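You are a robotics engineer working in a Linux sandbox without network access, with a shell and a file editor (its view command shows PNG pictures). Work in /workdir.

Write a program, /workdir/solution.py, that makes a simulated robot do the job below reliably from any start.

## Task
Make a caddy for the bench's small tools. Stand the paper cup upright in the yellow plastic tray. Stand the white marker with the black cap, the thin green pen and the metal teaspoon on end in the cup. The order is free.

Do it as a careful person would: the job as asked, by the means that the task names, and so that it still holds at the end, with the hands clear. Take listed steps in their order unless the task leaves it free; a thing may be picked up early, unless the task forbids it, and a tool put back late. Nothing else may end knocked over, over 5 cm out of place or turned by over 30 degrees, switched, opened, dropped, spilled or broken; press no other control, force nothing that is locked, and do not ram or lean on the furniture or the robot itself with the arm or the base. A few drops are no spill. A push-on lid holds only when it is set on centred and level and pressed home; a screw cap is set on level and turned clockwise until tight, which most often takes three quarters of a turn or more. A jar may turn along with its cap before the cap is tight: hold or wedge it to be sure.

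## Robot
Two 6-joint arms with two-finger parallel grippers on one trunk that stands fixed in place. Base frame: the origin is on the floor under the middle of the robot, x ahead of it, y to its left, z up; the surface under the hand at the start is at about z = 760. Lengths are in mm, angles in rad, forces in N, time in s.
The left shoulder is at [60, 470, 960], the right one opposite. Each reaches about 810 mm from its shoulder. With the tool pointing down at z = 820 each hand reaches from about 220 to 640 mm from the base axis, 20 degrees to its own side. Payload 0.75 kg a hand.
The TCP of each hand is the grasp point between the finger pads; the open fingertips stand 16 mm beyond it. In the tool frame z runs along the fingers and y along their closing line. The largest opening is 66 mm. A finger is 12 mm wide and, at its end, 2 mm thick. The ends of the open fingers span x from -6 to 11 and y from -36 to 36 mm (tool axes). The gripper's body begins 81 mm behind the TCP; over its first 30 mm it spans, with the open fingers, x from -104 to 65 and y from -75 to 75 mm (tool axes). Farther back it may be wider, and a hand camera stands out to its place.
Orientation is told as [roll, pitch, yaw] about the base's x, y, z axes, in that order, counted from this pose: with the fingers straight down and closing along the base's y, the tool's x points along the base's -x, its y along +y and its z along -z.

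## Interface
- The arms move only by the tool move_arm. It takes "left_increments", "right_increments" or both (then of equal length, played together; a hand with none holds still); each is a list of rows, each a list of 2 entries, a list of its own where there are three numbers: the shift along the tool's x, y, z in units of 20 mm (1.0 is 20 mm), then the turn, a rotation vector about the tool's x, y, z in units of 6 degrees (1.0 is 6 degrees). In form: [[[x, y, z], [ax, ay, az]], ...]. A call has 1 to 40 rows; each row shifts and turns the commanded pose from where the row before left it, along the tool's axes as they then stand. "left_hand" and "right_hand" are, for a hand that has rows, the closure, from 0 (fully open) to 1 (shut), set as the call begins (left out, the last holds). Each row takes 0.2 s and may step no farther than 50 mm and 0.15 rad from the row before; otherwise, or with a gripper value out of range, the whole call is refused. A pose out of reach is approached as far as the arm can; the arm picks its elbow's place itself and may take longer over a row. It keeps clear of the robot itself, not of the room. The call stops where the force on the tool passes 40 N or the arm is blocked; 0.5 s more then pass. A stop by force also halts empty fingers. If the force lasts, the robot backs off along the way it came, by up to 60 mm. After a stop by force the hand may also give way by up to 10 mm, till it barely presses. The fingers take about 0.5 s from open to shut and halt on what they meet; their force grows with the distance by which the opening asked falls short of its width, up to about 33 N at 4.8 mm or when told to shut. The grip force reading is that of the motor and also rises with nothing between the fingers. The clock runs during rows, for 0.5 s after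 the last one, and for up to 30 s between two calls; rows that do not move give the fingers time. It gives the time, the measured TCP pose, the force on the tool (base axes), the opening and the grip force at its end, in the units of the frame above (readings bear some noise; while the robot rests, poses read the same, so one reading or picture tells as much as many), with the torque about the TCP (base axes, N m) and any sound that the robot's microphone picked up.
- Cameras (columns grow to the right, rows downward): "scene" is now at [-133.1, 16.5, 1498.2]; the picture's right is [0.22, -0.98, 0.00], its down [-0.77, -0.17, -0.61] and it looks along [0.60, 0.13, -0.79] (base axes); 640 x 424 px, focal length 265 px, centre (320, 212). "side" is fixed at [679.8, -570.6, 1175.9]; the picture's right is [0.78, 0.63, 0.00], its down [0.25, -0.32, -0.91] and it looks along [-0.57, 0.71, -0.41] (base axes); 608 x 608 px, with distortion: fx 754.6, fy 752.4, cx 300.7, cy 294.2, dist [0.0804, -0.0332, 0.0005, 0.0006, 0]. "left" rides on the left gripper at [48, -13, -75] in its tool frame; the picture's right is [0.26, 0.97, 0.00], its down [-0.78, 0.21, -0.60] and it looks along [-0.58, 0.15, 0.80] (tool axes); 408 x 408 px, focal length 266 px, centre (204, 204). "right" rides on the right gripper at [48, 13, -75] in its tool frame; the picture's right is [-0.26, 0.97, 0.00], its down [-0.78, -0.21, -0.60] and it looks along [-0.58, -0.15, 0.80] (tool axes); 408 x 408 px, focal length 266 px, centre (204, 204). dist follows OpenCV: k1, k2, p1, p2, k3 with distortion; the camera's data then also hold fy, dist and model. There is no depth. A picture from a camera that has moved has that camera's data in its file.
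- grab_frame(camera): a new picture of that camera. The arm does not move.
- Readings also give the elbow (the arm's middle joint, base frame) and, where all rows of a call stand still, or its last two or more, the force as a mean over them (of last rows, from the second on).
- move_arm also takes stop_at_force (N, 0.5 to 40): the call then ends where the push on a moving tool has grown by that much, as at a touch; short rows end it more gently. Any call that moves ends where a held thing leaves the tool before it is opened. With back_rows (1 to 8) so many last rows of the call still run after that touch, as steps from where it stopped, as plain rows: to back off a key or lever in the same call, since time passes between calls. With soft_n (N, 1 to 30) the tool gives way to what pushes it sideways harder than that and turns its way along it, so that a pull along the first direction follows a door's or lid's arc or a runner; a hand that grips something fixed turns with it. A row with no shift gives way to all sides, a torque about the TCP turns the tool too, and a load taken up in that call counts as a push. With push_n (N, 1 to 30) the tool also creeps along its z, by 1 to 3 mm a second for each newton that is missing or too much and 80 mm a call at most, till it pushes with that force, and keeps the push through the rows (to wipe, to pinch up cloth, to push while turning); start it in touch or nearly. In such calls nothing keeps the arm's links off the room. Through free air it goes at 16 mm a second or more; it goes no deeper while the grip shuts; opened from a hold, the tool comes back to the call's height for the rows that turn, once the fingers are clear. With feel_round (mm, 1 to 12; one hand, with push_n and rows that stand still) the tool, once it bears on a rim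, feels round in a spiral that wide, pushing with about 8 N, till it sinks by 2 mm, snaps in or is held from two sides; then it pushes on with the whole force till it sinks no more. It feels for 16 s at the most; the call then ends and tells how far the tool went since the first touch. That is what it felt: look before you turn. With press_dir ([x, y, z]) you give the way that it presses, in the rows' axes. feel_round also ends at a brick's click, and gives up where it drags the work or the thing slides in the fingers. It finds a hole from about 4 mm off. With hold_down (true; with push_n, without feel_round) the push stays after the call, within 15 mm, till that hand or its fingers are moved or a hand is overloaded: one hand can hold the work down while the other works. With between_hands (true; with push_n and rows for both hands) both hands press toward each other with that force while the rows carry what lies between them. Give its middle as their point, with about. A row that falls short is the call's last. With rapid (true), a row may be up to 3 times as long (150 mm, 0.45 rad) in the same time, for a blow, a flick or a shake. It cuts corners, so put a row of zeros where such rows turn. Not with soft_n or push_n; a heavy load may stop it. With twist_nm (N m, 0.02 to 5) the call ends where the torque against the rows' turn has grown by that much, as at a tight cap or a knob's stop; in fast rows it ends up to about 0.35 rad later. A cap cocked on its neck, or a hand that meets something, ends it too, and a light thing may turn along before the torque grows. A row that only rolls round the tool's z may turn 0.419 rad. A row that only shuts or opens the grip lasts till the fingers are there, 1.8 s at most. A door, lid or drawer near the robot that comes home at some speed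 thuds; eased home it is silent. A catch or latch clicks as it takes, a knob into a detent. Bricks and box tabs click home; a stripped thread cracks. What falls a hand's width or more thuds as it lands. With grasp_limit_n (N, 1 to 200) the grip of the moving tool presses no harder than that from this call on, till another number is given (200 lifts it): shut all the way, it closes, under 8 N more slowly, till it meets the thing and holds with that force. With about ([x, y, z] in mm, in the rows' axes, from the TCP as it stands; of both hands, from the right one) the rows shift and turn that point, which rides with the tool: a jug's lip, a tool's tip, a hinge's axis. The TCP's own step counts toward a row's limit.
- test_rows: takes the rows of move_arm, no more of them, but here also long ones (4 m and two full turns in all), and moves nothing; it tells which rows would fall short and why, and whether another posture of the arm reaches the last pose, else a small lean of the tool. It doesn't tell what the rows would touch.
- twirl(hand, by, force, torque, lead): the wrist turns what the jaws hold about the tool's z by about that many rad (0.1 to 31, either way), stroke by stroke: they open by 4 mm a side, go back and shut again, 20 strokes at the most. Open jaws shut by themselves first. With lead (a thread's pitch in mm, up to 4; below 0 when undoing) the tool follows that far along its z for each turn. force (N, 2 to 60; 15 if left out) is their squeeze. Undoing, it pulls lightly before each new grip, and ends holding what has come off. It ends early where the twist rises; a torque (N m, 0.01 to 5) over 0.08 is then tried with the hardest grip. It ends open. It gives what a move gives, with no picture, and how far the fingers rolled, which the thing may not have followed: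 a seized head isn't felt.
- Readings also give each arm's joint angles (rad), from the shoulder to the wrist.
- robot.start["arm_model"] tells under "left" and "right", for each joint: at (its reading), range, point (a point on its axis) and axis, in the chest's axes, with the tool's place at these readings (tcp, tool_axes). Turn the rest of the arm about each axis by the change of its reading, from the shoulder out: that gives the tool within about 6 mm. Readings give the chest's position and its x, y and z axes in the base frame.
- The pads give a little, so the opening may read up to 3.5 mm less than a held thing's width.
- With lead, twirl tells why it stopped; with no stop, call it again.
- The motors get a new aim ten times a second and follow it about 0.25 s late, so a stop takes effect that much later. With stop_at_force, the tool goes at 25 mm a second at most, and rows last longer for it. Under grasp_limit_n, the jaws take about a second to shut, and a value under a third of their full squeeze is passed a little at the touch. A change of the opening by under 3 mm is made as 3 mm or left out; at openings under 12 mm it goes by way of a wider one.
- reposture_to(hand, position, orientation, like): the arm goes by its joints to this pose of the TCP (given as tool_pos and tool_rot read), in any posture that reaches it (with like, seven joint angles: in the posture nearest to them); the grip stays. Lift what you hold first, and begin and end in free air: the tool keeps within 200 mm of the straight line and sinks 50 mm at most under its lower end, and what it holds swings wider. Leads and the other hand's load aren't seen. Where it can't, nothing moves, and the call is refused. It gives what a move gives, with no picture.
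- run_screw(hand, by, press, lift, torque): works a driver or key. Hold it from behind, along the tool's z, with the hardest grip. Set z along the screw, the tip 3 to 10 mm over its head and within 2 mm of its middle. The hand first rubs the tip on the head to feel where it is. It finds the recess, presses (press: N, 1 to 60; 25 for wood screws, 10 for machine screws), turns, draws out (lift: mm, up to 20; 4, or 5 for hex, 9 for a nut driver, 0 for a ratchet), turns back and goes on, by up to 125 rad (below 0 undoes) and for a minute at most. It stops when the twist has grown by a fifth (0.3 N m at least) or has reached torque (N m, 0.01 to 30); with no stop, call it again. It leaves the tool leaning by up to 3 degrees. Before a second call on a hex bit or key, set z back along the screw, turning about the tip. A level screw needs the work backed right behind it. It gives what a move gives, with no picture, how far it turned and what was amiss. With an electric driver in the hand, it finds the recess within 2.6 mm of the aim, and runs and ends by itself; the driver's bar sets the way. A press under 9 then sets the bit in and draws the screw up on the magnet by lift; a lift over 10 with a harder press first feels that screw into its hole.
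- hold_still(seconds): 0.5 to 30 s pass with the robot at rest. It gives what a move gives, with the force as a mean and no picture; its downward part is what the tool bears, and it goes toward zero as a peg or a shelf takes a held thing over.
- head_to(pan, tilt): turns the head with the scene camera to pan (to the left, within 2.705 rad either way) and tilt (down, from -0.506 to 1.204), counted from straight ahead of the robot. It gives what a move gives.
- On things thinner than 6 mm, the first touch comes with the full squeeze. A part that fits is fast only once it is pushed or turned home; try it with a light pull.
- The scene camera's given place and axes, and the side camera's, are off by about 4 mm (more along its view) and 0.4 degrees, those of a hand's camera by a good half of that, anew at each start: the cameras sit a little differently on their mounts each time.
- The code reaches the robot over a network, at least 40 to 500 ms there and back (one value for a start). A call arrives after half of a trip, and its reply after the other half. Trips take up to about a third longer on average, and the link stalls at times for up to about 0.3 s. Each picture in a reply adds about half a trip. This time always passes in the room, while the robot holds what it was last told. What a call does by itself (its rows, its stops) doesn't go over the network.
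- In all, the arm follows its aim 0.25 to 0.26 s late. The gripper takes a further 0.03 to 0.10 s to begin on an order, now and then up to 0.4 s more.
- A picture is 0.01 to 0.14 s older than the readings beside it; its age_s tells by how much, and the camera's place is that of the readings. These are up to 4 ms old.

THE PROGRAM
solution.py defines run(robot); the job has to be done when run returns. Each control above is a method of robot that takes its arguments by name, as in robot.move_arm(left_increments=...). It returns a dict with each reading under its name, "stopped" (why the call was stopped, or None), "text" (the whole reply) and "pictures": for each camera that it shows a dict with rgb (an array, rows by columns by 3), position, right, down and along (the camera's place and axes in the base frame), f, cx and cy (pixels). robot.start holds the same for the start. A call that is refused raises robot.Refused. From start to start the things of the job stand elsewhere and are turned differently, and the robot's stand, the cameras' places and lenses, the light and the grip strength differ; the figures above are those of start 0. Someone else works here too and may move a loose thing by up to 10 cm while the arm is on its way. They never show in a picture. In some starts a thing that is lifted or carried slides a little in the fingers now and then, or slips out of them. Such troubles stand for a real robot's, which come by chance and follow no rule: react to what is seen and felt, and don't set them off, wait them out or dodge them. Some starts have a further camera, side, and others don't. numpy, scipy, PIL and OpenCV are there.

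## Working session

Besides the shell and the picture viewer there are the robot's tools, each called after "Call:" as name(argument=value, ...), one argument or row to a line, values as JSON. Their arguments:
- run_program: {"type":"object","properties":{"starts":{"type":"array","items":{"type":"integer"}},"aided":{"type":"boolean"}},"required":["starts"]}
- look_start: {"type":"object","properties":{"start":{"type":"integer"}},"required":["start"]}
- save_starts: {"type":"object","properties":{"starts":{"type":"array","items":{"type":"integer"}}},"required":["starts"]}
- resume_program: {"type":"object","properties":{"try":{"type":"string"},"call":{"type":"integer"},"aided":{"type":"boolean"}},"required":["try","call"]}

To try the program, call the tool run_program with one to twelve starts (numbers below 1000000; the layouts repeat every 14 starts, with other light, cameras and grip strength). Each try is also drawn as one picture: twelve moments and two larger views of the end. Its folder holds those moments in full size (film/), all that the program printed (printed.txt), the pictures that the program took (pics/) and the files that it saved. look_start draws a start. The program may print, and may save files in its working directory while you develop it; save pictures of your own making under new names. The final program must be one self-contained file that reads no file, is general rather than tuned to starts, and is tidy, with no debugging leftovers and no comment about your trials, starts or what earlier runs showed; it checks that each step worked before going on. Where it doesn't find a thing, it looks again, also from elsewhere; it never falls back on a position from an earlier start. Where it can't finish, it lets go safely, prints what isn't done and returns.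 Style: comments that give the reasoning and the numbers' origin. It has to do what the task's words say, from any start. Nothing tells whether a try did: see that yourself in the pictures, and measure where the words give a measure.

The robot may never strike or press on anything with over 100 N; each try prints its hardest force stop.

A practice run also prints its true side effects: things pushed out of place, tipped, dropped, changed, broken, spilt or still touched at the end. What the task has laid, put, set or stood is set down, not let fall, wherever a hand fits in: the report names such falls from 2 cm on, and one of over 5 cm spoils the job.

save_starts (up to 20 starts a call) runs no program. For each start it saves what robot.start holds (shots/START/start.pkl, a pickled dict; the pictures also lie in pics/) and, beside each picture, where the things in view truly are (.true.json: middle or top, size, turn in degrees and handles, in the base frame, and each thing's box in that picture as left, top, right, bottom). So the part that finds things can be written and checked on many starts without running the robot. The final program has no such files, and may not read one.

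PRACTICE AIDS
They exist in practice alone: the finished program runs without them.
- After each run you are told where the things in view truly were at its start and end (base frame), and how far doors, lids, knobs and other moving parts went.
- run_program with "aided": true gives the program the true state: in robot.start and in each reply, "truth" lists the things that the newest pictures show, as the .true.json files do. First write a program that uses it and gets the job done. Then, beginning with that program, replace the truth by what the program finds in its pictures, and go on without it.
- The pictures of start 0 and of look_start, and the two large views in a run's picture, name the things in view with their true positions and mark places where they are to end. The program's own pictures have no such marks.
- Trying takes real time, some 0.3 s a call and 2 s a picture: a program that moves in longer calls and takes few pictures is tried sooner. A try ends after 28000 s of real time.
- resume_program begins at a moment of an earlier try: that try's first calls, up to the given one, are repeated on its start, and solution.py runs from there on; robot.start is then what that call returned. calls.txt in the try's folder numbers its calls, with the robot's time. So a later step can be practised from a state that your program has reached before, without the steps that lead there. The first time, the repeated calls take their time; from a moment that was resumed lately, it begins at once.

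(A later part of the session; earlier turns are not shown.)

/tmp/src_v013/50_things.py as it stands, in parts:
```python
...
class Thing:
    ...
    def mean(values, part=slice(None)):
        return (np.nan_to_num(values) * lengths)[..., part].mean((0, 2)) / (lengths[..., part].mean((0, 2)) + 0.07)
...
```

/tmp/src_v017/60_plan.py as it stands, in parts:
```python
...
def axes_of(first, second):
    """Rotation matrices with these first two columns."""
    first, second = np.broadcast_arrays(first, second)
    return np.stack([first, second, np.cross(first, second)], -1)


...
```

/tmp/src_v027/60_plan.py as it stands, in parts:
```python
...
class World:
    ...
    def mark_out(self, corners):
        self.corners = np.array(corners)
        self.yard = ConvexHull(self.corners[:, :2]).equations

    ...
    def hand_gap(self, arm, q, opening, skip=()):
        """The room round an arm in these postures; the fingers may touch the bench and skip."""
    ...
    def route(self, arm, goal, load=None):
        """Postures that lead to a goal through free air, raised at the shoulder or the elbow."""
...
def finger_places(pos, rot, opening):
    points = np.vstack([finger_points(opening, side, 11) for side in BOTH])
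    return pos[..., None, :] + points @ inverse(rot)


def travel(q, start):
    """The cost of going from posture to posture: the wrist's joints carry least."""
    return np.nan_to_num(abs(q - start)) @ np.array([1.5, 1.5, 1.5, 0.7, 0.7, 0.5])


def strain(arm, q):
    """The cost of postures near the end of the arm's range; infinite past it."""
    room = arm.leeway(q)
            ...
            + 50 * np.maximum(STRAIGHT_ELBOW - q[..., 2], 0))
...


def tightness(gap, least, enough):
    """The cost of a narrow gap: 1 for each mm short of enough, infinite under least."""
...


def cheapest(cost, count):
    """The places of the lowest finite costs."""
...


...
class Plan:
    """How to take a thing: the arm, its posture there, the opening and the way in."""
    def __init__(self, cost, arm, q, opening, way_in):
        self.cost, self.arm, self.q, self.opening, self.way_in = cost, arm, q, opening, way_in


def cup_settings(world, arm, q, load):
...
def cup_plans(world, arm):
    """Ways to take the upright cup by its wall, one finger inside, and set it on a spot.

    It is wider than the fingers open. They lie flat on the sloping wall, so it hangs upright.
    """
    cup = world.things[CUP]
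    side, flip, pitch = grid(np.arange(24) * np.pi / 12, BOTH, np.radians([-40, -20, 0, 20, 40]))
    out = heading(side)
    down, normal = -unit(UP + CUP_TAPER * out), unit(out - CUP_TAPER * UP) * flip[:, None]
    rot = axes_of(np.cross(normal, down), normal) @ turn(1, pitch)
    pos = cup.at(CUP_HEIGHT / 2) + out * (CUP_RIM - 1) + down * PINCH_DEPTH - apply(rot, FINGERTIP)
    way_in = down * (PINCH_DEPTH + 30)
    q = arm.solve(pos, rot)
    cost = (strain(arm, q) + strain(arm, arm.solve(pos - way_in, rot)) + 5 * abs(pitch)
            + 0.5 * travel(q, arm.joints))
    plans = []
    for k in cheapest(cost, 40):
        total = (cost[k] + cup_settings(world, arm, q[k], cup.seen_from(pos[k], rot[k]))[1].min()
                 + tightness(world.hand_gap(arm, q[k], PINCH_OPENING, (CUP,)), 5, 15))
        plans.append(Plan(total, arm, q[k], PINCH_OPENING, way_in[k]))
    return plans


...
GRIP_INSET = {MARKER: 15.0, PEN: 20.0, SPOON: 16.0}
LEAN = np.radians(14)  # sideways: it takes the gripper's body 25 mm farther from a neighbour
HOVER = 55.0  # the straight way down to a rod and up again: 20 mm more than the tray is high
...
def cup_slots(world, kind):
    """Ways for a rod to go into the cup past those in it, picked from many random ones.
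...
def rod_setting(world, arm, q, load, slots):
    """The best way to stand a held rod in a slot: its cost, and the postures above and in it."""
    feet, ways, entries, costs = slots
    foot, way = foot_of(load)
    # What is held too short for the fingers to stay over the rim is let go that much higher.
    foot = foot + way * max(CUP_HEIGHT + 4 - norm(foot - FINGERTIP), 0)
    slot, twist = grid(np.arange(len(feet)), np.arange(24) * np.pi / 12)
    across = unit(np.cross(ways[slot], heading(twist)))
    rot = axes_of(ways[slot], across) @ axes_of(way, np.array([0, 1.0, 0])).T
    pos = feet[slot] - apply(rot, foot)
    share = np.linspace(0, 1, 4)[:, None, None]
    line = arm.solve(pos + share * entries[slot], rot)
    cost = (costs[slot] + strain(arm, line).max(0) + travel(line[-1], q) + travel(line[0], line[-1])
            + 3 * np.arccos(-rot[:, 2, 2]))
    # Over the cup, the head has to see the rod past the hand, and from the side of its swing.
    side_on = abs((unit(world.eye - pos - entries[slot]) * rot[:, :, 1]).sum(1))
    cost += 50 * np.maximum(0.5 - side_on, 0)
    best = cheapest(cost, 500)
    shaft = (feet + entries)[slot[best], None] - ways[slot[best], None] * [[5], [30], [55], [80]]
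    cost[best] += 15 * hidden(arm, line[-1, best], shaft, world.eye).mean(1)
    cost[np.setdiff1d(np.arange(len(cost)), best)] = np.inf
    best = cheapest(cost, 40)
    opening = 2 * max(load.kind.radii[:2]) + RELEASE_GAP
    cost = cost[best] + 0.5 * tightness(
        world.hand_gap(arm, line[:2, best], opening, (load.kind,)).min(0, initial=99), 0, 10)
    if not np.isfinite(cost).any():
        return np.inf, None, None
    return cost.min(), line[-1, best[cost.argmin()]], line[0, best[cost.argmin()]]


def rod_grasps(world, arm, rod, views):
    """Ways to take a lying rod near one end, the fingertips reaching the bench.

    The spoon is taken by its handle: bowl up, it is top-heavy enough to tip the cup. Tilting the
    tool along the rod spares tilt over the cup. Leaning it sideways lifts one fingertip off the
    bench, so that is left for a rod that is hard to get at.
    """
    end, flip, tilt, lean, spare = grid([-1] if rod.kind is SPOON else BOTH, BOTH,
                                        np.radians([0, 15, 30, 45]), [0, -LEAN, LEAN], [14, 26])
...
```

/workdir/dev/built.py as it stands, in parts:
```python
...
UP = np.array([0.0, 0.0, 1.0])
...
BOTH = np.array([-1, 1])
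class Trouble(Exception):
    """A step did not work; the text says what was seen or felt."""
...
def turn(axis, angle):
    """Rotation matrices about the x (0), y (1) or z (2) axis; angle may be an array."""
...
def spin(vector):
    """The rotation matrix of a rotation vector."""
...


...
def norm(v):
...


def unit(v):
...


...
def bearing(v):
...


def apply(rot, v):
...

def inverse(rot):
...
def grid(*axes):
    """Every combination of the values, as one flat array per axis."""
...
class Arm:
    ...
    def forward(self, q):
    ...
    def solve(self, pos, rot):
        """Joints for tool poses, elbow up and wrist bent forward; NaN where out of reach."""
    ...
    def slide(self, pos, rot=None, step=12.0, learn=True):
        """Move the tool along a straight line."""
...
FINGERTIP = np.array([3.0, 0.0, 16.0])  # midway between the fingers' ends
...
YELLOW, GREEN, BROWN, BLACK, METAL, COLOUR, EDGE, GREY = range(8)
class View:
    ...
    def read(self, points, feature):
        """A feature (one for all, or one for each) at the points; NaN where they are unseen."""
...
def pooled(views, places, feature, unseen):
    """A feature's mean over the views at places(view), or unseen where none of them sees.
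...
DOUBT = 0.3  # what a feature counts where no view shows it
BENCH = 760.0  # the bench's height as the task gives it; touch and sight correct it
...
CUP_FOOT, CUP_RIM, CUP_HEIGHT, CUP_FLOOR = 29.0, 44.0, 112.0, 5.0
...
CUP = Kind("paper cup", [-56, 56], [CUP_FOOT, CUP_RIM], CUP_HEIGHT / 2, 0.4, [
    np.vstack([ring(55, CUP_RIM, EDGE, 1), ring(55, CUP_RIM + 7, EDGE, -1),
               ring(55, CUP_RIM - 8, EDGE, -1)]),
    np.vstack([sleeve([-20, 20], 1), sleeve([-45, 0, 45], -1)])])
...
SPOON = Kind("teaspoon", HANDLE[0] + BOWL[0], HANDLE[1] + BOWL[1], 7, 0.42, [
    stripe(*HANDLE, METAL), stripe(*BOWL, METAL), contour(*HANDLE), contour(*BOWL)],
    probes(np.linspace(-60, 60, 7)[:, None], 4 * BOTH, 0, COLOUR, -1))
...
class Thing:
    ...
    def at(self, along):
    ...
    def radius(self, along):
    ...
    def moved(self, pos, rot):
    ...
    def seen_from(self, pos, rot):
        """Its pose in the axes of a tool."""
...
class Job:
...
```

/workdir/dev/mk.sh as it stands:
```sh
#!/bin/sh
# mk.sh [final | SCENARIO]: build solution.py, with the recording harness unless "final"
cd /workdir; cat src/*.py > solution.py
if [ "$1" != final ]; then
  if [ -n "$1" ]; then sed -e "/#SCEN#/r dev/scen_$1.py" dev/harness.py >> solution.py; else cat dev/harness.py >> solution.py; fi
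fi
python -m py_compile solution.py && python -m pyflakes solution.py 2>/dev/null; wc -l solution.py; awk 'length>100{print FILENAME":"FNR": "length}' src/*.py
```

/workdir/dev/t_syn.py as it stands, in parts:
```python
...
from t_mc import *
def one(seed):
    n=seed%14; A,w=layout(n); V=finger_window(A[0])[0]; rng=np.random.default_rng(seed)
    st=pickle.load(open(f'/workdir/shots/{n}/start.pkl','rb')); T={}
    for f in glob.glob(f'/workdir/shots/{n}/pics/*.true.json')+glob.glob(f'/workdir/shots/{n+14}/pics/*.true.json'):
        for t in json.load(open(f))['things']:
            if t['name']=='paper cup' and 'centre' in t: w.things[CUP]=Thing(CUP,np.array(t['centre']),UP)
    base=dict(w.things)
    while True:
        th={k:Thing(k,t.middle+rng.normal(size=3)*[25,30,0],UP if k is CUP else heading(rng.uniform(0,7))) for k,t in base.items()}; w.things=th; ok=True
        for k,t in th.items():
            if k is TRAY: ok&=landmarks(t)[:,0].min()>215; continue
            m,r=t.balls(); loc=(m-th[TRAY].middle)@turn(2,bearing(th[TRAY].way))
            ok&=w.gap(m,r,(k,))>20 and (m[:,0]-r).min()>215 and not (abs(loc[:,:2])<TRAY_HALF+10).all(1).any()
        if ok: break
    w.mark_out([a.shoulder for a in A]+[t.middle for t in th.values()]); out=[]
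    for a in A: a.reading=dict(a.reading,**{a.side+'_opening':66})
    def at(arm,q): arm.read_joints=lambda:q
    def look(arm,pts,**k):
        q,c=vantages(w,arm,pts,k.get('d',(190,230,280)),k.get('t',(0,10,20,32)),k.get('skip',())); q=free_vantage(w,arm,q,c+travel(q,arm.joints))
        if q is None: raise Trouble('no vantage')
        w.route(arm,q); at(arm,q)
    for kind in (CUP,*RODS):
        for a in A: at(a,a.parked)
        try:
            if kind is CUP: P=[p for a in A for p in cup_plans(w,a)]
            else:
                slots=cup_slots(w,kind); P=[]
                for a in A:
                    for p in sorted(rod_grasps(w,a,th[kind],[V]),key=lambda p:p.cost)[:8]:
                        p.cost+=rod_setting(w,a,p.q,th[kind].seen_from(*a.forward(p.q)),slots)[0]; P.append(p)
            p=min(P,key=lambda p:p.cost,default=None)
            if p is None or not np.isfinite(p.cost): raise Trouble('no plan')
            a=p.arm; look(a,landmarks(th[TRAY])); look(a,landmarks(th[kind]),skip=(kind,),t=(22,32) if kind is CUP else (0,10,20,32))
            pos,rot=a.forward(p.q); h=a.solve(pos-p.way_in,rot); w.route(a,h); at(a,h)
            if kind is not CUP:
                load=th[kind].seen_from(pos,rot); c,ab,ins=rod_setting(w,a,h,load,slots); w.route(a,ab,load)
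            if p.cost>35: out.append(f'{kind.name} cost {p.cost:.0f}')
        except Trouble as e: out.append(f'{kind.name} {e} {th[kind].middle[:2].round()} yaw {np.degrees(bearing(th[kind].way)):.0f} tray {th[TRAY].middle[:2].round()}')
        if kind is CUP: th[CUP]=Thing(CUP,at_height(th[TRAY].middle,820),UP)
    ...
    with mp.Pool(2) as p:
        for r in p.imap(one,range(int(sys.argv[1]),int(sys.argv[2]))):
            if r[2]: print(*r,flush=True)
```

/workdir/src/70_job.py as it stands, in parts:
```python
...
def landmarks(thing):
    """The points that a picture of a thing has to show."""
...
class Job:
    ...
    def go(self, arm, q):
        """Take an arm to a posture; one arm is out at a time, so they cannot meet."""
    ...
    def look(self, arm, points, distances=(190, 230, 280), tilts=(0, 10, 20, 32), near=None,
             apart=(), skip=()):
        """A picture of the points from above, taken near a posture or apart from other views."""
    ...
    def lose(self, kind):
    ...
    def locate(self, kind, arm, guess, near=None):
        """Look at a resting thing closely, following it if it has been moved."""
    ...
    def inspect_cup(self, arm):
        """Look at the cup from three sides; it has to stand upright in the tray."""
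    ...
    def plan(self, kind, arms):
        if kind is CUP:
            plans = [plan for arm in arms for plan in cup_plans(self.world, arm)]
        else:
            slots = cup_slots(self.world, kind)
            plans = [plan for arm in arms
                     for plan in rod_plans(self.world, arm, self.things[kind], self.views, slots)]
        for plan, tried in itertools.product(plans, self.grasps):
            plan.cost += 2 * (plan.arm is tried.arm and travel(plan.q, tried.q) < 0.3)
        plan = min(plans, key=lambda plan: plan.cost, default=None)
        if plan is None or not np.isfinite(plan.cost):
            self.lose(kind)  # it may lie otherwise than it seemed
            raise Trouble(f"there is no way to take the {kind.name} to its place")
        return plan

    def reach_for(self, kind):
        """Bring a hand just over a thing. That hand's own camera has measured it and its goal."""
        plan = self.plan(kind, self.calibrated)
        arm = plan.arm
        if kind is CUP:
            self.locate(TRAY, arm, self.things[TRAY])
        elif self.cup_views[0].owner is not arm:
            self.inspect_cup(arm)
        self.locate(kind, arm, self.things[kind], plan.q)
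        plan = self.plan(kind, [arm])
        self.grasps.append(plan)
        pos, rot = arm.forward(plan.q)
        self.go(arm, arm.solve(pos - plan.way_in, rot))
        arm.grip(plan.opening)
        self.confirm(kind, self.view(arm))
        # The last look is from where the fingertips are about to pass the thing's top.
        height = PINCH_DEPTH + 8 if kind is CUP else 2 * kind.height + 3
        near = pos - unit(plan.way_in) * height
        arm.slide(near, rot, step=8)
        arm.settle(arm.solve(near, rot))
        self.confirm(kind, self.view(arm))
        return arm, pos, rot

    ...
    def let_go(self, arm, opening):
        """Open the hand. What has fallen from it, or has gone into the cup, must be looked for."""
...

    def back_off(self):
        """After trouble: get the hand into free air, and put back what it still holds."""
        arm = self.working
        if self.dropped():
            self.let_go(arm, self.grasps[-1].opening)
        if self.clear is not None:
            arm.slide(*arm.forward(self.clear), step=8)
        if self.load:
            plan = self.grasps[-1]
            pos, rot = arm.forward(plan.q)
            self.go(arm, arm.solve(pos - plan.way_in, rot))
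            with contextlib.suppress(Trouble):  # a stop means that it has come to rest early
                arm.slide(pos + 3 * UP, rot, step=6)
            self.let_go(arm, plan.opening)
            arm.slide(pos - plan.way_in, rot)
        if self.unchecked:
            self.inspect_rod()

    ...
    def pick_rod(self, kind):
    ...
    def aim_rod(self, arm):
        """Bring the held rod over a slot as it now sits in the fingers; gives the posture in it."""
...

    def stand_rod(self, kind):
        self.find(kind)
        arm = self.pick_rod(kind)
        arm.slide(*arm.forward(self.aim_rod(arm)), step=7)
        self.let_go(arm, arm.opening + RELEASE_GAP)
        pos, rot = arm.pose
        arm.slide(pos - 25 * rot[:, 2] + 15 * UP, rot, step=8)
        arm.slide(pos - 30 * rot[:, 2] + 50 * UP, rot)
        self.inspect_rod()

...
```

```bash
cd /workdir; python - <<'EOF'
import re
p='src/60_plan.py'; s=open(p).read()
s=s.replace("    for k in cheapest(cost, 40):\n        total = (cost[k] + cup_settings","    for k in np.flatnonzero(np.isfinite(cost)):\n        total = (cost[k] + cup_settings")
s=s.replace('''        self.cost, self.arm, self.q, self.opening, self.way_in = cost, arm, q, opening, way_in
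''','''        self.cost, self.arm, self.q, self.opening, self.way_in = cost, arm, q, opening, way_in
        self.direct = True  # else the thing is only moved to where it can be taken better
''')
s=s.replace('''    # What is held too short for the fingers to stay over the rim is let go that much higher.
    foot = foot + way * max(CUP_HEIGHT + 4 - norm(foot - FINGERTIP), 0)
''','')
i=s.index('def rod_grasps')
s=s[:i]+'''def rod_laying(world, arm, q, load, views, taker):
    """The posture that lays a held rod on bare bench, with room round it, in the taker's reach.

    q is the posture in which the rod was taken; if there is no such place, it goes back there.
    """
    pos, rot = arm.forward(q)
    rod, steps = load.moved(pos, rot), np.arange(-260, 261, 20)
    x, y, z, twist = grid(steps, steps, [BENCH], np.radians(np.arange(-90, 91, 30)))
    spots = rod.middle * [1, 1, 0] + np.c_[x, y, z]
    axes = turn(2, bearing(rod.way) + twist)
    rots = axes @ axes_of(rod.way, unit(np.cross(UP, rod.way))).T @ rot
    places = spots + UP * rod.kind.height - apply(rots, load.middle)
    line = arm.solve(places + np.array([0, HOVER])[:, None, None] * UP, rots)
    patches = spots[:, None] + np.c_[tuple(grid(np.linspace(-85, 85, 30), [-20, -7, 7, 20], [0]))] @ inverse(axes)
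    # A hand that points down works best 400 mm from its shoulder, at half the arm's reach.
    reach = norm((patches - taker.shoulder)[..., :2])
    cost = (strain(arm, line).max(0) + travel(line[1], q) + abs(reach - 400).max(1) / 10
            + 0.3 * tightness(world.gap(patches, skip=(rod.kind,)), 10, 50)
            + 200 * clutter(views, patches, DOUBT))
    best = cheapest(cost, 200)
    cost = cost[best] + tightness(world.hand_gap(arm, line[0, best], 50, (rod.kind,)), 5, 20)
    return line[0, best[cost.argmin()]] if np.isfinite(cost).any() else q


def clutter(views, points, unseen):
    """How much shows at these points: low things that are no part of the job have edges or colour."""
    return sum(pooled(views, lambda _: points, feature, unseen).mean(-1)
               for feature in (EDGE, COLOUR)) / 2


def rod_grasps(world, arm, rod, views, ends, insets):
    """Ways to take a lying rod so far from these ends, the fingertips reaching the bench.

    Tilting the tool along the rod spares tilt over the cup. Leaning it sideways lifts one
    fingertip off the bench, so that is left for a rod that is hard to get at.
    """
    end, inset, flip, tilt, lean, spare = grid(ends, insets, BOTH, np.radians([0, 15, 30, 45]),
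                                               [0, -LEAN, LEAN], [14, 26])
    station, way = end * (rod.kind.length / 2 - inset), -end[:, None] * rod.way
    down = apply(spin(lean[:, None] * way), unit(way * way[:, 2:] - UP))
    y = np.cross(down, way) * flip[:, None]
    z = down * np.cos(tilt)[:, None] + way * np.sin(tilt)[:, None]
    rot = axes_of(np.cross(y, z), y)
    opening = 2 * rod.radius(station) + spare
    # A fingertip, 10 mm wide and 3 thick, meets the bench with a corner.
    lifted = (opening / 2 + 3) * np.sin(abs(lean))
    depth = (rod.kind.height - 5 * np.sin(tilt) - lifted) / np.cos(tilt) / np.cos(lean)
    pos = rod.at(station) + z * depth[:, None] - apply(rot, FINGERTIP)
    line = arm.solve(pos + np.linspace(0, HOVER, 4)[:, None, None] * UP, rot)
    cost = (strain(arm, line).max(0) + 0.5 * travel(line[0], arm.joints) + 4 * tilt + 8 * lifted
            + (26 - spare) / 8)
    # The spoon's handle rises toward its bowl; its end is too flat for a lifted fingertip.
    cost[(rod.kind is SPOON) & (station < -30) & (lean != 0)] = np.inf
    plans = []
    for k in cheapest(cost, 300):
        gap = world.hand_gap(arm, line[:, k], opening[k], (rod.kind,)).min()
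        under = finger_places(pos[k], rot[k], opening[k] + 12)
        under = under[under[:, 2] < under[:, 2].min() + 35]
        plans.append(Plan(cost[k] + 0.7 * tightness(gap, 0, 14) + 10 * clutter(views, under, 0),
                          arm, line[0, k], opening[k], -UP * HOVER))
    return [plan for plan in plans if np.isfinite(plan.cost)]


def rod_plans(world, arm, rod, views, slots):
    """The grasps near an end, each with the cost of standing the rod in the cup from there.

    The spoon is taken by its handle: bowl up, it is top-heavy enough to tip the cup. If the arm
    has no such way, it may take the rod anywhere along it, only to lay it down elsewhere.
    """
    ends = [-1] if rod.kind is SPOON else BOTH
    plans = rod_grasps(world, arm, rod, views, ends, [GRIP_INSET[rod.kind]])
    for plan in plans:
        load = rod.seen_from(*arm.forward(plan.q))
        plan.cost += rod_setting(world, arm, plan.q, load, slots)[0]
    if not any(np.isfinite(plan.cost) for plan in plans):
        # These miss the neck of the spoon's bowl and the pen's point, where fingers would slide.
        plans = rod_grasps(world, arm, rod, views, BOTH, [25, 60, 80, 115])
        for plan in plans:
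            plan.direct = False
    return plans
'''
open(p,'w').write(s)

p='src/70_job.py'; s=open(p).read()
s=s.replace('''        plan = min(plans, key=lambda plan: plan.cost, default=None)
        if plan is None or not np.isfinite(plan.cost):
            self.lose(kind)  # it may lie otherwise than it seemed
            raise Trouble(f"there is no way to take the {kind.name} to its place")
        return plan
''','''        plans = [plan for plan in plans if np.isfinite(plan.cost)]
        if not plans:
            self.lose(kind)  # it may lie otherwise than it seemed
            raise Trouble(f"there is no way to take the {kind.name} to its place")
        return min(plans, key=lambda plan: (not plan.direct, plan.cost))
''')
s=s.replace('''        elif self.cup_views[0].owner is not arm:
            self.inspect_cup(arm)
        self.locate(kind, arm, self.things[kind], plan.q)
        plan = self.plan(kind, [arm])
''','''        elif plan.direct and self.cup_views[0].owner is not arm:
            self.inspect_cup(arm)
        self.locate(kind, arm, self.things[kind], plan.q)
        plan = self.plan(kind, [arm])
''')
s=s.replace('''    def back_off(self):''','''    def put_down(self, q):
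        """Let go of what the hand holds in this posture, coming from above as when it was taken."""
        arm, plan = self.working, self.grasps[-1]
        pos, rot = arm.forward(q)
        self.go(arm, arm.solve(pos - plan.way_in, rot))
        with contextlib.suppress(Trouble):  # a stop means that it has come to rest early
            arm.slide(pos + 3 * UP, rot, step=6)
        self.let_go(arm, plan.opening)
        arm.slide(pos - plan.way_in, rot)

    def back_off(self):''')
s=s.replace('''        if self.load:
            plan = self.grasps[-1]
            pos, rot = arm.forward(plan.q)
            self.go(arm, arm.solve(pos - plan.way_in, rot))
            with contextlib.suppress(Trouble):  # a stop means that it has come to rest early
                arm.slide(pos + 3 * UP, rot, step=6)
            self.let_go(arm, plan.opening)
            arm.slide(pos - plan.way_in, rot)
        if self.unchecked:''','''        if self.load:
            self.put_down(self.grasps[-1].q)
        if self.unchecked:''')
s=s.replace('''        arm = self.pick_rod(kind)
        arm.slide(*arm.forward(self.aim_rod(arm)), step=7)
''','''        arm = self.pick_rod(kind)
        if not self.grasps[-1].direct:
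            taker = min(self.calibrated, key=lambda arm: norm(arm.shoulder - self.things[CUP].middle))
            return self.put_down(rod_laying(self.world, arm, self.grasps[-1].q, self.load,
                                            self.views + [self.bare_view], taker))
        arm.slide(*arm.forward(self.aim_rod(arm)), step=7)
''')
open(p,'w').write(s)
EOF
sh dev/mk.sh; cat dev/t_mc.py; cat dev/rp.py; cat dev/scen_a.py
```

```text
1956 solution.py
src/60_plan.py:312: 114
src/60_plan.py:324: 102
src/70_job.py:468: 102
"""t_mc.py: rods shifted toward the tray by the co-worker: is there a plan?"""
from viz import *
import json,multiprocessing as mp
def layout(n):
    st=pickle.load(open(f'/workdir/shots/{n}/start.pkl','rb')); rb=Rb(); rb.start=st; T={}
    for f in glob.glob(f'/workdir/shots/{n}/pics/*.true.json')+glob.glob(f'/workdir/shots/{n+14}/pics/*.true.json'):
        for t in json.load(open(f))['things']:
            if 'centre' in t: T[t['name']]=t
            if t['name']=='tester tray': T.setdefault(NAME[TRAY],dict(centre=t['top'][:2]+[777.],yaw=t['yaw']))
    A=[Arm(rb,s) for s in('left','right')]
    for a in A: a.read_joints=lambda a=a:a.parked
    w=World(); w.eye=np.array(st['pictures']['scene']['position'])
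    for k in NAME:
        if NAME[k] not in T: continue
        t=T[NAME[k]]; w.things[k]=Thing(k,np.array(t['centre']),UP if k is CUP else heading(np.radians(t['yaw']+90*(k is TRAY))))
    w.mark_out([a.shoulder for a in A]+[t.middle for t in w.things.values()]); w.c0=w.corners; w.things[CUP]=Thing(CUP,at_height(w.things[TRAY].middle,820),UP)
    return A,w
def one(n):
    A,w=layout(n); V=finger_window(A[0])[0]; out=[]; rng=np.random.default_rng(n)
    for kind in [k for k in RODS if k in w.things and k.name[0] in sys.argv[1]]:
        home=w.things[kind]; slots=cup_slots(w,kind); tot=0; bad=[]; worst=0; tt=0
        for a in np.arange(16)*np.pi/8:
            rod=Thing(kind,home.middle+rng.uniform(50,100)*heading(a),home.way); m,r=rod.balls()
            loc=(m-w.things[TRAY].middle)@turn(2,bearing(w.things[TRAY].way))
            if w.gap(m,r,(kind,))<8 or m[:,0].min()<195 or (abs(loc[:,:2])<TRAY_HALF).all(1).any(): continue
            tot+=1; w.things[kind]=rod; w.mark_out([*w.c0,rod.middle]); t0=time.time()
            c=min([p.cost for arm in A for p in sorted(rod_grasps(w,arm,rod,[V]),key=lambda p:p.cost)[:6] if np.isfinite(rod_setting(w,arm,p.q,rod.seen_from(*arm.forward(p.q)),slots)[0])],default=np.inf); tt=max(tt,time.time()-t0)
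            if not np.isfinite(c): bad.append((rod.middle[:2].round().tolist(),int(norm((rod.at(-55)-w.things[CUP].middle)[:2]))))
            else: worst=max(worst,c)
        w.things[kind]=home; out.append(f'{n} {kind.name[:3]} {len(bad)}/{tot} worst {worst:.0f} {tt:.0f}s {bad}')
    return '\n'.join(out)
if __name__=='__main__':
    with mp.Pool(2) as p: print('\n'.join(p.map(one,range(14))))
"""replay helpers: rebuild Views from a recorded try"""
from viz import *
import ev as EVM
class Try:
    def __init__(s,r):
        s.D=EVM.load(r); s.rb=Rb(); s.rb.start=s.D['start']; s.A={k:Arm(s.rb,k) for k in('left','right')}; s.ev=s.D['ev']
        s.cal=[e for e in s.ev if 'state' in e][-1]['state']['cal']
        s.pics=[e['n'] for e in s.ev if e.get('pic')]
    def calibrated(s):
        for k,a in s.A.items(): a.offsets,a.mount=s.cal[k]
        return s
    def upto(s,n):
        s.truth={}; s.state=None
        for e in s.ev:
            if e.get('n',0)>n: break
            if 'state' in e: s.state=e['state']
            if 'n' in e:
                s.truth.update(e['truth']); s.last=e
                if 'left_tool_pos' in e['r']:
                    for a in s.A.values(): a.reading=e['r']
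    def view(s,n):
        s.upto(n); e=s.last; v=View(e['pic'],list(s.A.values()),s.A.get(e['args']['camera']))
        h=[e for e in s.ev if 'state' in e][-1]['state'].get('head')
        if h and not v.owner: v.place,v.axes=v.place+v.axes@h[0],v.axes@h[1]
        return v
    def thing(s,kind):
        m,w,sc=s.state['things'][kind.name]; return Thing(kind,m,w,sc)
    def true(s,kind):
        t=s.truth[NAME[kind]]; return Thing(kind,np.array(t['centre']),UP if kind is CUP else heading(np.radians(t['yaw']+90*(kind is TRAY))))
    def survey(s):
        out=[];on=0
        for e in s.ev:
            if e.get('tag','').startswith('survey'): on=e['type']=='in'
            if on and e.get('pic'): out.append(e['n'])
        return out
if __name__=='__main__':
    t=Try(sys.argv[1]).calibrated(); N=t.survey() if sys.argv[2]=='s' else [n for n in t.pics if int(sys.argv[2])<=n<=int(sys.argv[3])]
    ims=[]
    for n in N:
        v=t.view(n); im=np.clip(v.rgb*1.25,0,255).astype(np.uint8)
        if '-d' in sys.argv:
            nxt=[e for e in t.ev[[id(x) for x in t.ev].index(id(t.last)):] if 'state' in e][0]; t.state=nxt['state']
            for k in NAME:
                if k.name in t.state['things']: draw(im,v,t.thing(k))
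        if im.shape[1]>408: im=im[:408,116:524].copy()
        ims.append(label(im,str(n)))
    sheet(ims,min(len(ims),5 if len(ims)>8 else 4))
    print({k:(np.degrees(o).round(1),(m[0]-t.A[k].given_mount[0]).round(1)) for k,(o,m) in t.cal.items()})
# faked troubles: tray lost with the cup in hand, spoon unknown, marker put back, cup lost with the pen in hand
_once = set()
def once(k):
    if k in _once: return False
    _once.add(k); return True
_ct, _cc, _gb, _ar = Job.confirm_tray, Job.confirm_cup, Job.get_bearings, Job.aim_rod
def ct(self, view):
    if once('tray'): raise self.lose(TRAY)
    return _ct(self, view)
def cc(self, view):
    if self.load.kind is PEN and once('cup'): raise self.lose(CUP)
    if self.load.kind is MARKER and once('m'): raise Trouble('fake: held badly')
    return _cc(self, view)
def gb(self):
    _gb(self); del self.things[SPOON]
Job.confirm_tray, Job.confirm_cup, Job.get_bearings = ct, cc, gb
```

```bash
cd /workdir; python - <<'EOF'
p='src/60_plan.py'; s=open(p).read()
s=s.replace('''    patches = spots[:, None] + np.c_[tuple(grid(np.linspace(-85, 85, 30), [-20, -7, 7, 20], [0]))] @ inverse(axes)
''','''    patch = np.stack(grid(np.linspace(-85, 85, 30), [-20, -7, 7, 20], [0]), 1)
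    patches = spots[:, None] + patch @ inverse(axes)
''')
s=s.replace('''    """How much shows at these points: low things that are no part of the job have edges or colour."""''','''    """How much shows at these points: things that are no part of the job have edges or colour."""''')
open(p,'w').write(s)
p='src/70_job.py'; s=open(p).read()
s=s.replace('''        if not self.grasps[-1].direct:
            taker = min(self.calibrated, key=lambda arm: norm(arm.shoulder - self.things[CUP].middle))
            return self.put_down(rod_laying(self.world, arm, self.grasps[-1].q, self.load,
                                            self.views + [self.bare_view], taker))
''','''        if not self.grasps[-1].direct:
            return self.relay(arm)
''')
s=s.replace('''    def stand_rod(self, kind):''','''    def relay(self, arm):
        """Lay the held rod down for the arm that is nearest to the cup to take it anew."""
        taker = min(self.calibrated, key=lambda arm: norm(arm.shoulder - self.things[CUP].middle))
        self.put_down(rod_laying(self.world, arm, self.grasps[-1].q, self.load,
                                 self.views + [self.bare_view], taker))

    def stand_rod(self, kind):''')
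open(p,'w').write(s)
p='dev/t_syn.py'; s=open(p).read()
s=s.replace('''                slots=cup_slots(w,kind); P=[]
                for a in A:
                    for p in sorted(rod_grasps(w,a,th[kind],[V]),key=lambda p:p.cost)[:8]:
                        p.cost+=rod_setting(w,a,p.q,th[kind].seen_from(*a.forward(p.q)),slots)[0]; P.append(p)
''','''                slots=cup_slots(w,kind)
                for rnd in range(3):
                    P=[]
                    for a in A:
                        for p in sorted(rod_grasps(w,a,th[kind],[V],[-1] if kind is SPOON else BOTH,[GRIP_INSET[kind]]),key=lambda p:p.cost)[:8]:
                            p.cost+=rod_setting(w,a,p.q,th[kind].seen_from(*a.forward(p.q)),slots)[0]; P.append(p)
                    if any(np.isfinite(p.cost) for p in P): break
                    P=[p for a in A for p in rod_plans(w,a,th[kind],[V],slots) if np.isfinite(p.cost)]
                    p=min(P,key=lambda p:(not p.direct,p.cost),default=None)
                    if p is None or p.direct: break
                    a=p.arm; look(a,landmarks(th[kind]),skip=(kind,))
                    pos,rot=a.forward(p.q); h=a.solve(pos-p.way_in,rot); w.route(a,h); at(a,h); load=th[kind].seen_from(pos,rot)
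                    t0=time.time(); q=rod_laying(w,a,p.q,load,[],min(A,key=lambda a:norm(a.shoulder-th[CUP].middle))) if 0 else rod_laying(w,a,p.q,load,[BLIND],min(A,key=lambda a:norm(a.shoulder-th[CUP].middle)))
                    pos,rot=a.forward(q); w.route(a,a.solve(pos-p.way_in,rot),load); new=load.moved(pos,rot)
                    out.append(f'RELAY {kind.name} {a.side} c {p.cost:.0f} {th[kind].middle[:2].round()}->{new.middle.round()} {time.time()-t0:.1f}s'); th[kind]=new
                    w.mark_out([*w.corners,new.middle]); at(a,a.parked)
''')
s=s.replace("def one(seed):","class BLIND:\n    place=np.zeros(3)\n    def read(p,f): return p[...,0]*np.nan\ndef one(seed):")
s=s.replace("range(int(sys.argv[1]),int(sys.argv[2]))","[int(x) for x in sys.argv[1].split(',')] if len(sys.argv)<3 else range(int(sys.argv[1]),int(sys.argv[2]))")
s=s.replace("    while True:\n","    for _ in range(3000):\n").replace("        if ok: break\n","        if ok: break\n    else: return seed,n,['nolayout']\n")
open(p,'w').write(s)
EOF
sh dev/mk.sh; cd dev; OMP_NUM_THREADS=1 timeout 500 python t_syn.py 10,24,66,80,136,164,76,113,118,184
```

```text
1961 solution.py
10 10 ['RELAY teaspoon left c 4 [646. 245.]->[386. 245. 767.] 0.2s']
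24 10 ['teaspoon no plan [684. 266.] yaw 71 tray [621. 597.]']
66 10 ['RELAY teaspoon left c 7 [702. 290.]->[442. 370. 767.] 0.3s']
80 10 ['teaspoon no plan [750. 324.] yaw -79 tray [594. 595.]']
136 10 ['RELAY teaspoon left c 7 [694. 321.]->[434. 321. 767.] 0.3s']
164 10 ['RELAY teaspoon left c 5 [671. 324.]->[431. 344. 767.] 0.3s']
76 6 ['RELAY teaspoon right c 3 [ 329. -158.]->[289.  62. 767.] 0.3s']
113 1 ['RELAY teaspoon right c 4 [254. -81.]->[294.  59. 767.] 0.3s']
118 6 ['RELAY teaspoon right c 3 [ 316. -108.]->[296.  72. 767.] 0.2s']
```

```bash
cd /workdir; cat > dev/scen_d.py <<'EOF'
# forced relay: every rod is first moved
_rp = rod_plans; _moved = set()
def rod_plans(world, arm, rod, views, slots):
    if rod.kind in _moved: return _rp(world, arm, rod, views, slots)
    plans = rod_grasps(world, arm, rod, views, BOTH, [25, 60, 80, 115])
    for plan in plans: plan.direct = False
    return plans
_rl = Job.relay
def rl(self, arm):
    k = self.load.kind; a = self.things[k].middle.round(); _moved.add(k); _rl(self, arm); print('relay', k.name, arm.side, a, self.things[k].middle.round())
Job.relay = rl
EOF
sh dev/mk.sh d
```

```text
1972 solution.py
```

Call:
run_program(
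  starts=[56,57,62,66],
  aided=true,
)

```text
start 56: the program ran to its end; ended at 522 s after 250 calls; force stops 0; side effects: none; picture: runs/028_start56/film.png
truly, at the start (base frame, mm): paper cup middle [390.0, -163.0, 816.0], turned 26.0 degrees; tester tray top [380.0, 50.0, 764.0], turned -90.0 degrees; marker pen middle [370.0, 143.0, 769.0], turned -4.0 degrees; paper cup top [390.0, -163.0, 765.0], turned 26.0 degrees; pen middle [305.0, 258.0, 765.0], turned 42.0 degrees; teaspoon middle [251.0, -58.0, 767.0], turned -89.0 degrees; tray for opened packs middle [380.0, 50.0, 777.0], turned -90.0 degrees; sponge middle [520.0, -120.0, 776.0]; tasting dish middle [520.0, 100.0, 775.0], turned -90.0 degrees; tasting dish middle [520.0, 0.0, 775.0], turned -90.0 degrees; stock card middle [520.0, 290.0, 760.0], turned -87.0 degrees; microfibre cloth middle [529.0, -349.0, 773.0], its own corners [[539.0, -280.0, 763.0], [608.0, -376.0, 774.0], [535.0, -463.0, 778.0], [415.0, -302.0, 763.0]], 56% lying open; ink pad middle [650.0, 220.0, 768.0], turned -90.0 degrees
truly, at the end (base frame, mm): paper cup middle [378.0, 51.0, 820.0], turned 84.0 degrees; tester tray top [380.0, 50.0, 764.0], turned -90.0 degrees; marker pen middle [373.0, 32.0, 835.0], turned 102.0 degrees; paper cup top [378.0, 51.0, 769.0], turned 84.0 degrees; pen middle [393.0, 26.0, 838.0], turned 77.0 degrees; teaspoon middle [380.0, 68.0, 833.0], turned -48.0 degrees; mint dip lid middle [537.0, 842.0, 858.0], turned -58.0 degrees; mint dip jar middle [537.0, 842.0, 814.0], turned -58.0 degrees
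truly, parts that move: check scale tare button slides from 0 (shut) to 2 (open) mm: -0 at the start, -0 to -0 on the way, -0 at the end; relish carton front flap turns from 0 (shut) to 150 (open) degrees: -0 at the start, -0 to -0 on the way, -0 at the end; right stock cupboard door turns from 0 (shut) to 108 (open) degrees: 0 at the start, 0 to 0 on the way, 0 at the end; relish carton back flap turns from 0 (shut) to 150 (open) degrees: -0 at the start, -0 to -0 on the way, -0 at the end; left stock cupboard door turns from 0 (shut) to 108 (open) degrees: 0 at the start, 0 to 0 on the way, 0 at the end; clear key slides from 0 (shut) to 3 (open) mm: -0 at the start, -0 to -0 on the way, -0 at the end; print key slides from 0 (shut) to 3 (open) mm: -0 at the start, -0 to -0 on the way, -0 at the end; relish carton left flap turns from 0 (shut) to 150 (open) degrees: -0 at the start, -0 to -0 on the way, -0 at the end
relay teaspoon right [250. -56. 767.] [ 328. -115.  771.]
relay marker left [367. 149. 769.] [408. 251. 771.]
relay pen left [302. 262. 765.] [422. 323. 769.]
cpu 40

start 57: the program ran to its end; ended at 463 s after 242 calls; force stops 0; side effects: none; picture: runs/028_start57/film.png
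truly, at the start (base frame, mm): paper cup middle [410.0, 0.0, 816.0], turned 43.0 degrees; tester tray top [398.0, 226.0, 764.0], turned 176.0 degrees; marker pen middle [483.0, 399.0, 769.0], turned -87.0 degrees; paper cup top [410.0, 0.0, 765.0], turned 43.0 degrees; pen middle [352.0, 403.0, 765.0], turned 132.0 degrees; teaspoon middle [291.0, -23.0, 767.0], turned 105.0 degrees; tray for opened packs middle [398.0, 226.0, 777.0], turned 176.0 degrees; sponge middle [570.0, 30.0, 776.0]; tasting dish middle [570.0, 150.0, 775.0], turned -90.0 degrees; tasting dish middle [570.0, 250.0, 775.0], turned -90.0 degrees; microfibre cloth middle [579.0, -199.0, 773.0], its own corners [[589.0, -130.0, 763.0], [658.0, -226.0, 774.0], [585.0, -313.0, 778.0], [465.0, -152.0, 763.0]], 56% lying open; stock card middle [570.0, 440.0, 760.0], turned -87.0 degrees; ink pad middle [700.0, 370.0, 768.0], turned -90.0 degrees; rubber stamp middle [700.0, 505.0, 799.0], turned -90.0 degrees
truly, at the end (base frame, mm): paper cup middle [396.0, 224.0, 820.0], turned 147.0 degrees; tester tray top [398.0, 226.0, 764.0], turned 176.0 degrees; marker pen middle [402.0, 215.0, 834.0], turned -89.0 degrees; paper cup top [396.0, 224.0, 769.0], turned 147.0 degrees; pen middle [374.0, 210.0, 836.0], turned 72.0 degrees; teaspoon middle [388.0, 205.0, 835.0], turned 55.0 degrees
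truly, parts that move: clear key slides from 0 (shut) to 3 (open) mm: -0 at the start, -0 to -0 on the way, -0 at the end; print key slides from 0 (shut) to 3 (open) mm: -0 at the start, -0 to -0 on the way, -0 at the end; relish carton front flap turns from 0 (shut) to 150 (open) degrees: -0 at the start, -0 to -0 on the way, -0 at the end; spray bottle trigger turns from 0 (shut) to 20 (open) degrees: -0 at the start, -0 to -0 on the way, -0 at the end; right stock cupboard door turns from 0 (shut) to 108 (open) degrees: 0 at the start, 0 to 0 on the way, 0 at the end; left stock cupboard door turns from 0 (shut) to 108 (open) degrees: 0 at the start, 0 to 0 on the way, 0 at the end
relay teaspoon left [300. -25. 767.] [360.  54. 771.]
relay marker left [498. 397. 769.] [458. 497. 773.]
relay pen left [365. 398. 765.] [447. 560. 768.]
cpu 37

start 62: the program ran to its end; ended at 647 s after 298 calls; force stops 0; side effects: none; picture: runs/028_start62/film.png
truly, at the start (base frame, mm): paper cup middle [437.0, 69.0, 816.0], turned -82.0 degrees; tester tray top [430.0, 200.0, 764.0], turned -90.0 degrees; marker pen middle [418.0, 433.0, 769.0], turned -114.0 degrees; pen middle [385.0, 288.0, 765.0], turned -174.0 degrees; teaspoon middle [313.0, -93.0, 767.0], turned -3.0 degrees; sponge middle [570.0, 30.0, 776.0]; tray for opened packs middle [430.0, 200.0, 777.0], turned -90.0 degrees; tasting dish middle [570.0, 150.0, 775.0], turned -90.0 degrees; microfibre cloth middle [579.0, -199.0, 773.0], its own corners [[589.0, -130.0, 763.0], [658.0, -226.0, 774.0], [585.0, -313.0, 778.0], [465.0, -152.0, 763.0]], 56% lying open; stock card middle [570.0, 440.0, 760.0], turned -87.0 degrees; tasting dish middle [570.0, 250.0, 775.0], turned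 -90.0 degrees; ink pad middle [700.0, 370.0, 768.0], turned -90.0 degrees; rubber stamp middle [700.0, 505.0, 799.0], turned -90.0 degrees
truly, at the end (base frame, mm): paper cup middle [429.0, 200.0, 820.0], turned 10.0 degrees; tester tray top [430.0, 200.0, 764.0], turned -90.0 degrees; marker pen middle [446.0, 192.0, 836.0], turned -61.0 degrees; paper cup top [429.0, 200.0, 769.0], turned 10.0 degrees; pen middle [405.0, 195.0, 838.0], turned 39.0 degrees; teaspoon middle [424.0, 180.0, 834.0], turned 107.0 degrees
truly, parts that move: relish carton front flap turns from 0 (shut) to 150 (open) degrees: -0 at the start, -0 to -0 on the way, -0 at the end; clear key slides from 0 (shut) to 3 (open) mm: -0 at the start, -0 to -0 on the way, -0 at the end; spray bottle trigger turns from 0 (shut) to 20 (open) degrees: -0 at the start, -0 to -0 on the way, -0 at the end; right stock cupboard door turns from 0 (shut) to 108 (open) degrees: 0 at the start, 0 to 0 on the way, 0 at the end; left stock cupboard door turns from 0 (shut) to 108 (open) degrees: 0 at the start, 0 to 0 on the way, 0 at the end; label printer hood turns from 0 (shut) to 100 (open) degrees: -0 at the start, -0 to -0 on the way, -0 at the end; print key slides from 0 (shut) to 3 (open) mm: -0 at the start, -0 to -0 on the way, -0 at the end; power switch slides from 0 (shut) to 10 (open) mm: 10 at the start, 10 to 10 on the way, 10 at the end
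relay teaspoon right [308. -95. 767.] [287.  65. 768.]
relay marker left [415. 435. 769.] [473. 497. 770.]
stopped in row 5 (left hand): the held thing left the tool
relay pen left [384. 286. 765.] [462. 404. 767.]
stopped in row 6 (left hand): the held thing left the tool
cpu 44

start 66: the program ran to its end; ended at 808 s after 405 calls; force stops 0; side effects: teaspoon on the floor; teaspoon was dropped, not set down; picture: runs/028_start66/film.png
truly, at the start (base frame, mm): paper cup middle [665.0, 493.0, 816.0], turned -125.0 degrees; tester tray top [587.0, 587.0, 764.0], turned -45.0 degrees; marker pen middle [529.0, 759.0, 769.0], turned -135.0 degrees; paper cup top [665.0, 493.0, 765.0], turned -125.0 degrees; pen middle [460.0, 627.0, 765.0], turned 85.0 degrees; teaspoon middle [675.0, 295.0, 767.0], turned -42.0 degrees; tray for opened packs middle [587.0, 587.0, 777.0], turned -45.0 degrees
truly, at the end (base frame, mm): paper cup middle [583.0, 586.0, 820.0], turned -35.0 degrees; tester tray top [587.0, 587.0, 764.0], turned -45.0 degrees; marker pen middle [602.0, 577.0, 835.0], turned -56.0 degrees; paper cup top [583.0, 586.0, 769.0], turned -35.0 degrees; pen middle [581.0, 562.0, 837.0], turned 114.0 degrees; teaspoon middle [433.0, 305.0, 7.0], turned -118.0 degrees
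truly, parts that move: relish carton front flap turns from 0 (shut) to 150 (open) degrees: -0 at the start, -0 to -0 on the way, -0 at the end; check scale tare button slides from 0 (shut) to 2 (open) mm: -0 at the start, -0 to -0 on the way, -0 at the end; right stock cupboard door turns from 0 (shut) to 108 (open) degrees: 0 at the start, 0 to 0 on the way, 0 at the end; left stock cupboard door turns from 0 (shut) to 108 (open) degrees: 0 at the start, 0 to 0 on the way, 0 at the end; relish carton back flap turns from 0 (shut) to 150 (open) degrees: -0 at the start, -0 to -0 on the way, -0 at the end; label printer hood turns from 0 (shut) to 100 (open) degrees: -0 at the start, -0 to -0 on the way, -0 at the end; clear key slides from 0 (shut) to 3 (open) mm: -0 at the start, -0 to -0 on the way, -0 at the end; print key slides from 0 (shut) to 3 (open) mm: -0 at the start, -0 to -0 on the way, -0 at the end
relay teaspoon left [673. 295. 767.] [414. 274. 771.]
the teaspoon is not where it was expected
there is no way to take the teaspoon to its place
there is no way to take the teaspoon to its place
there is no way to take the teaspoon to its place
there is no way to take the teaspoon to its place
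the teaspoon cannot be found
relay marker left [526. 763. 769.] [327. 766. 773.]
relay pen left [455. 628. 765.] [374. 710. 768.]
Not done: the teaspoon was not seen in its place.
cpu 65
```

```bash
cd /workdir; ls runs/028_start66 | head; cd dev; python ev.py 028_start66 2>/dev/null | sed -n 1,400p | grep -n -i -E "relay|put_down|let_go|trouble" | head -20
```

```text
calls.txt
film
film.png
log.pkl
pics
printed.txt
solution.py
```

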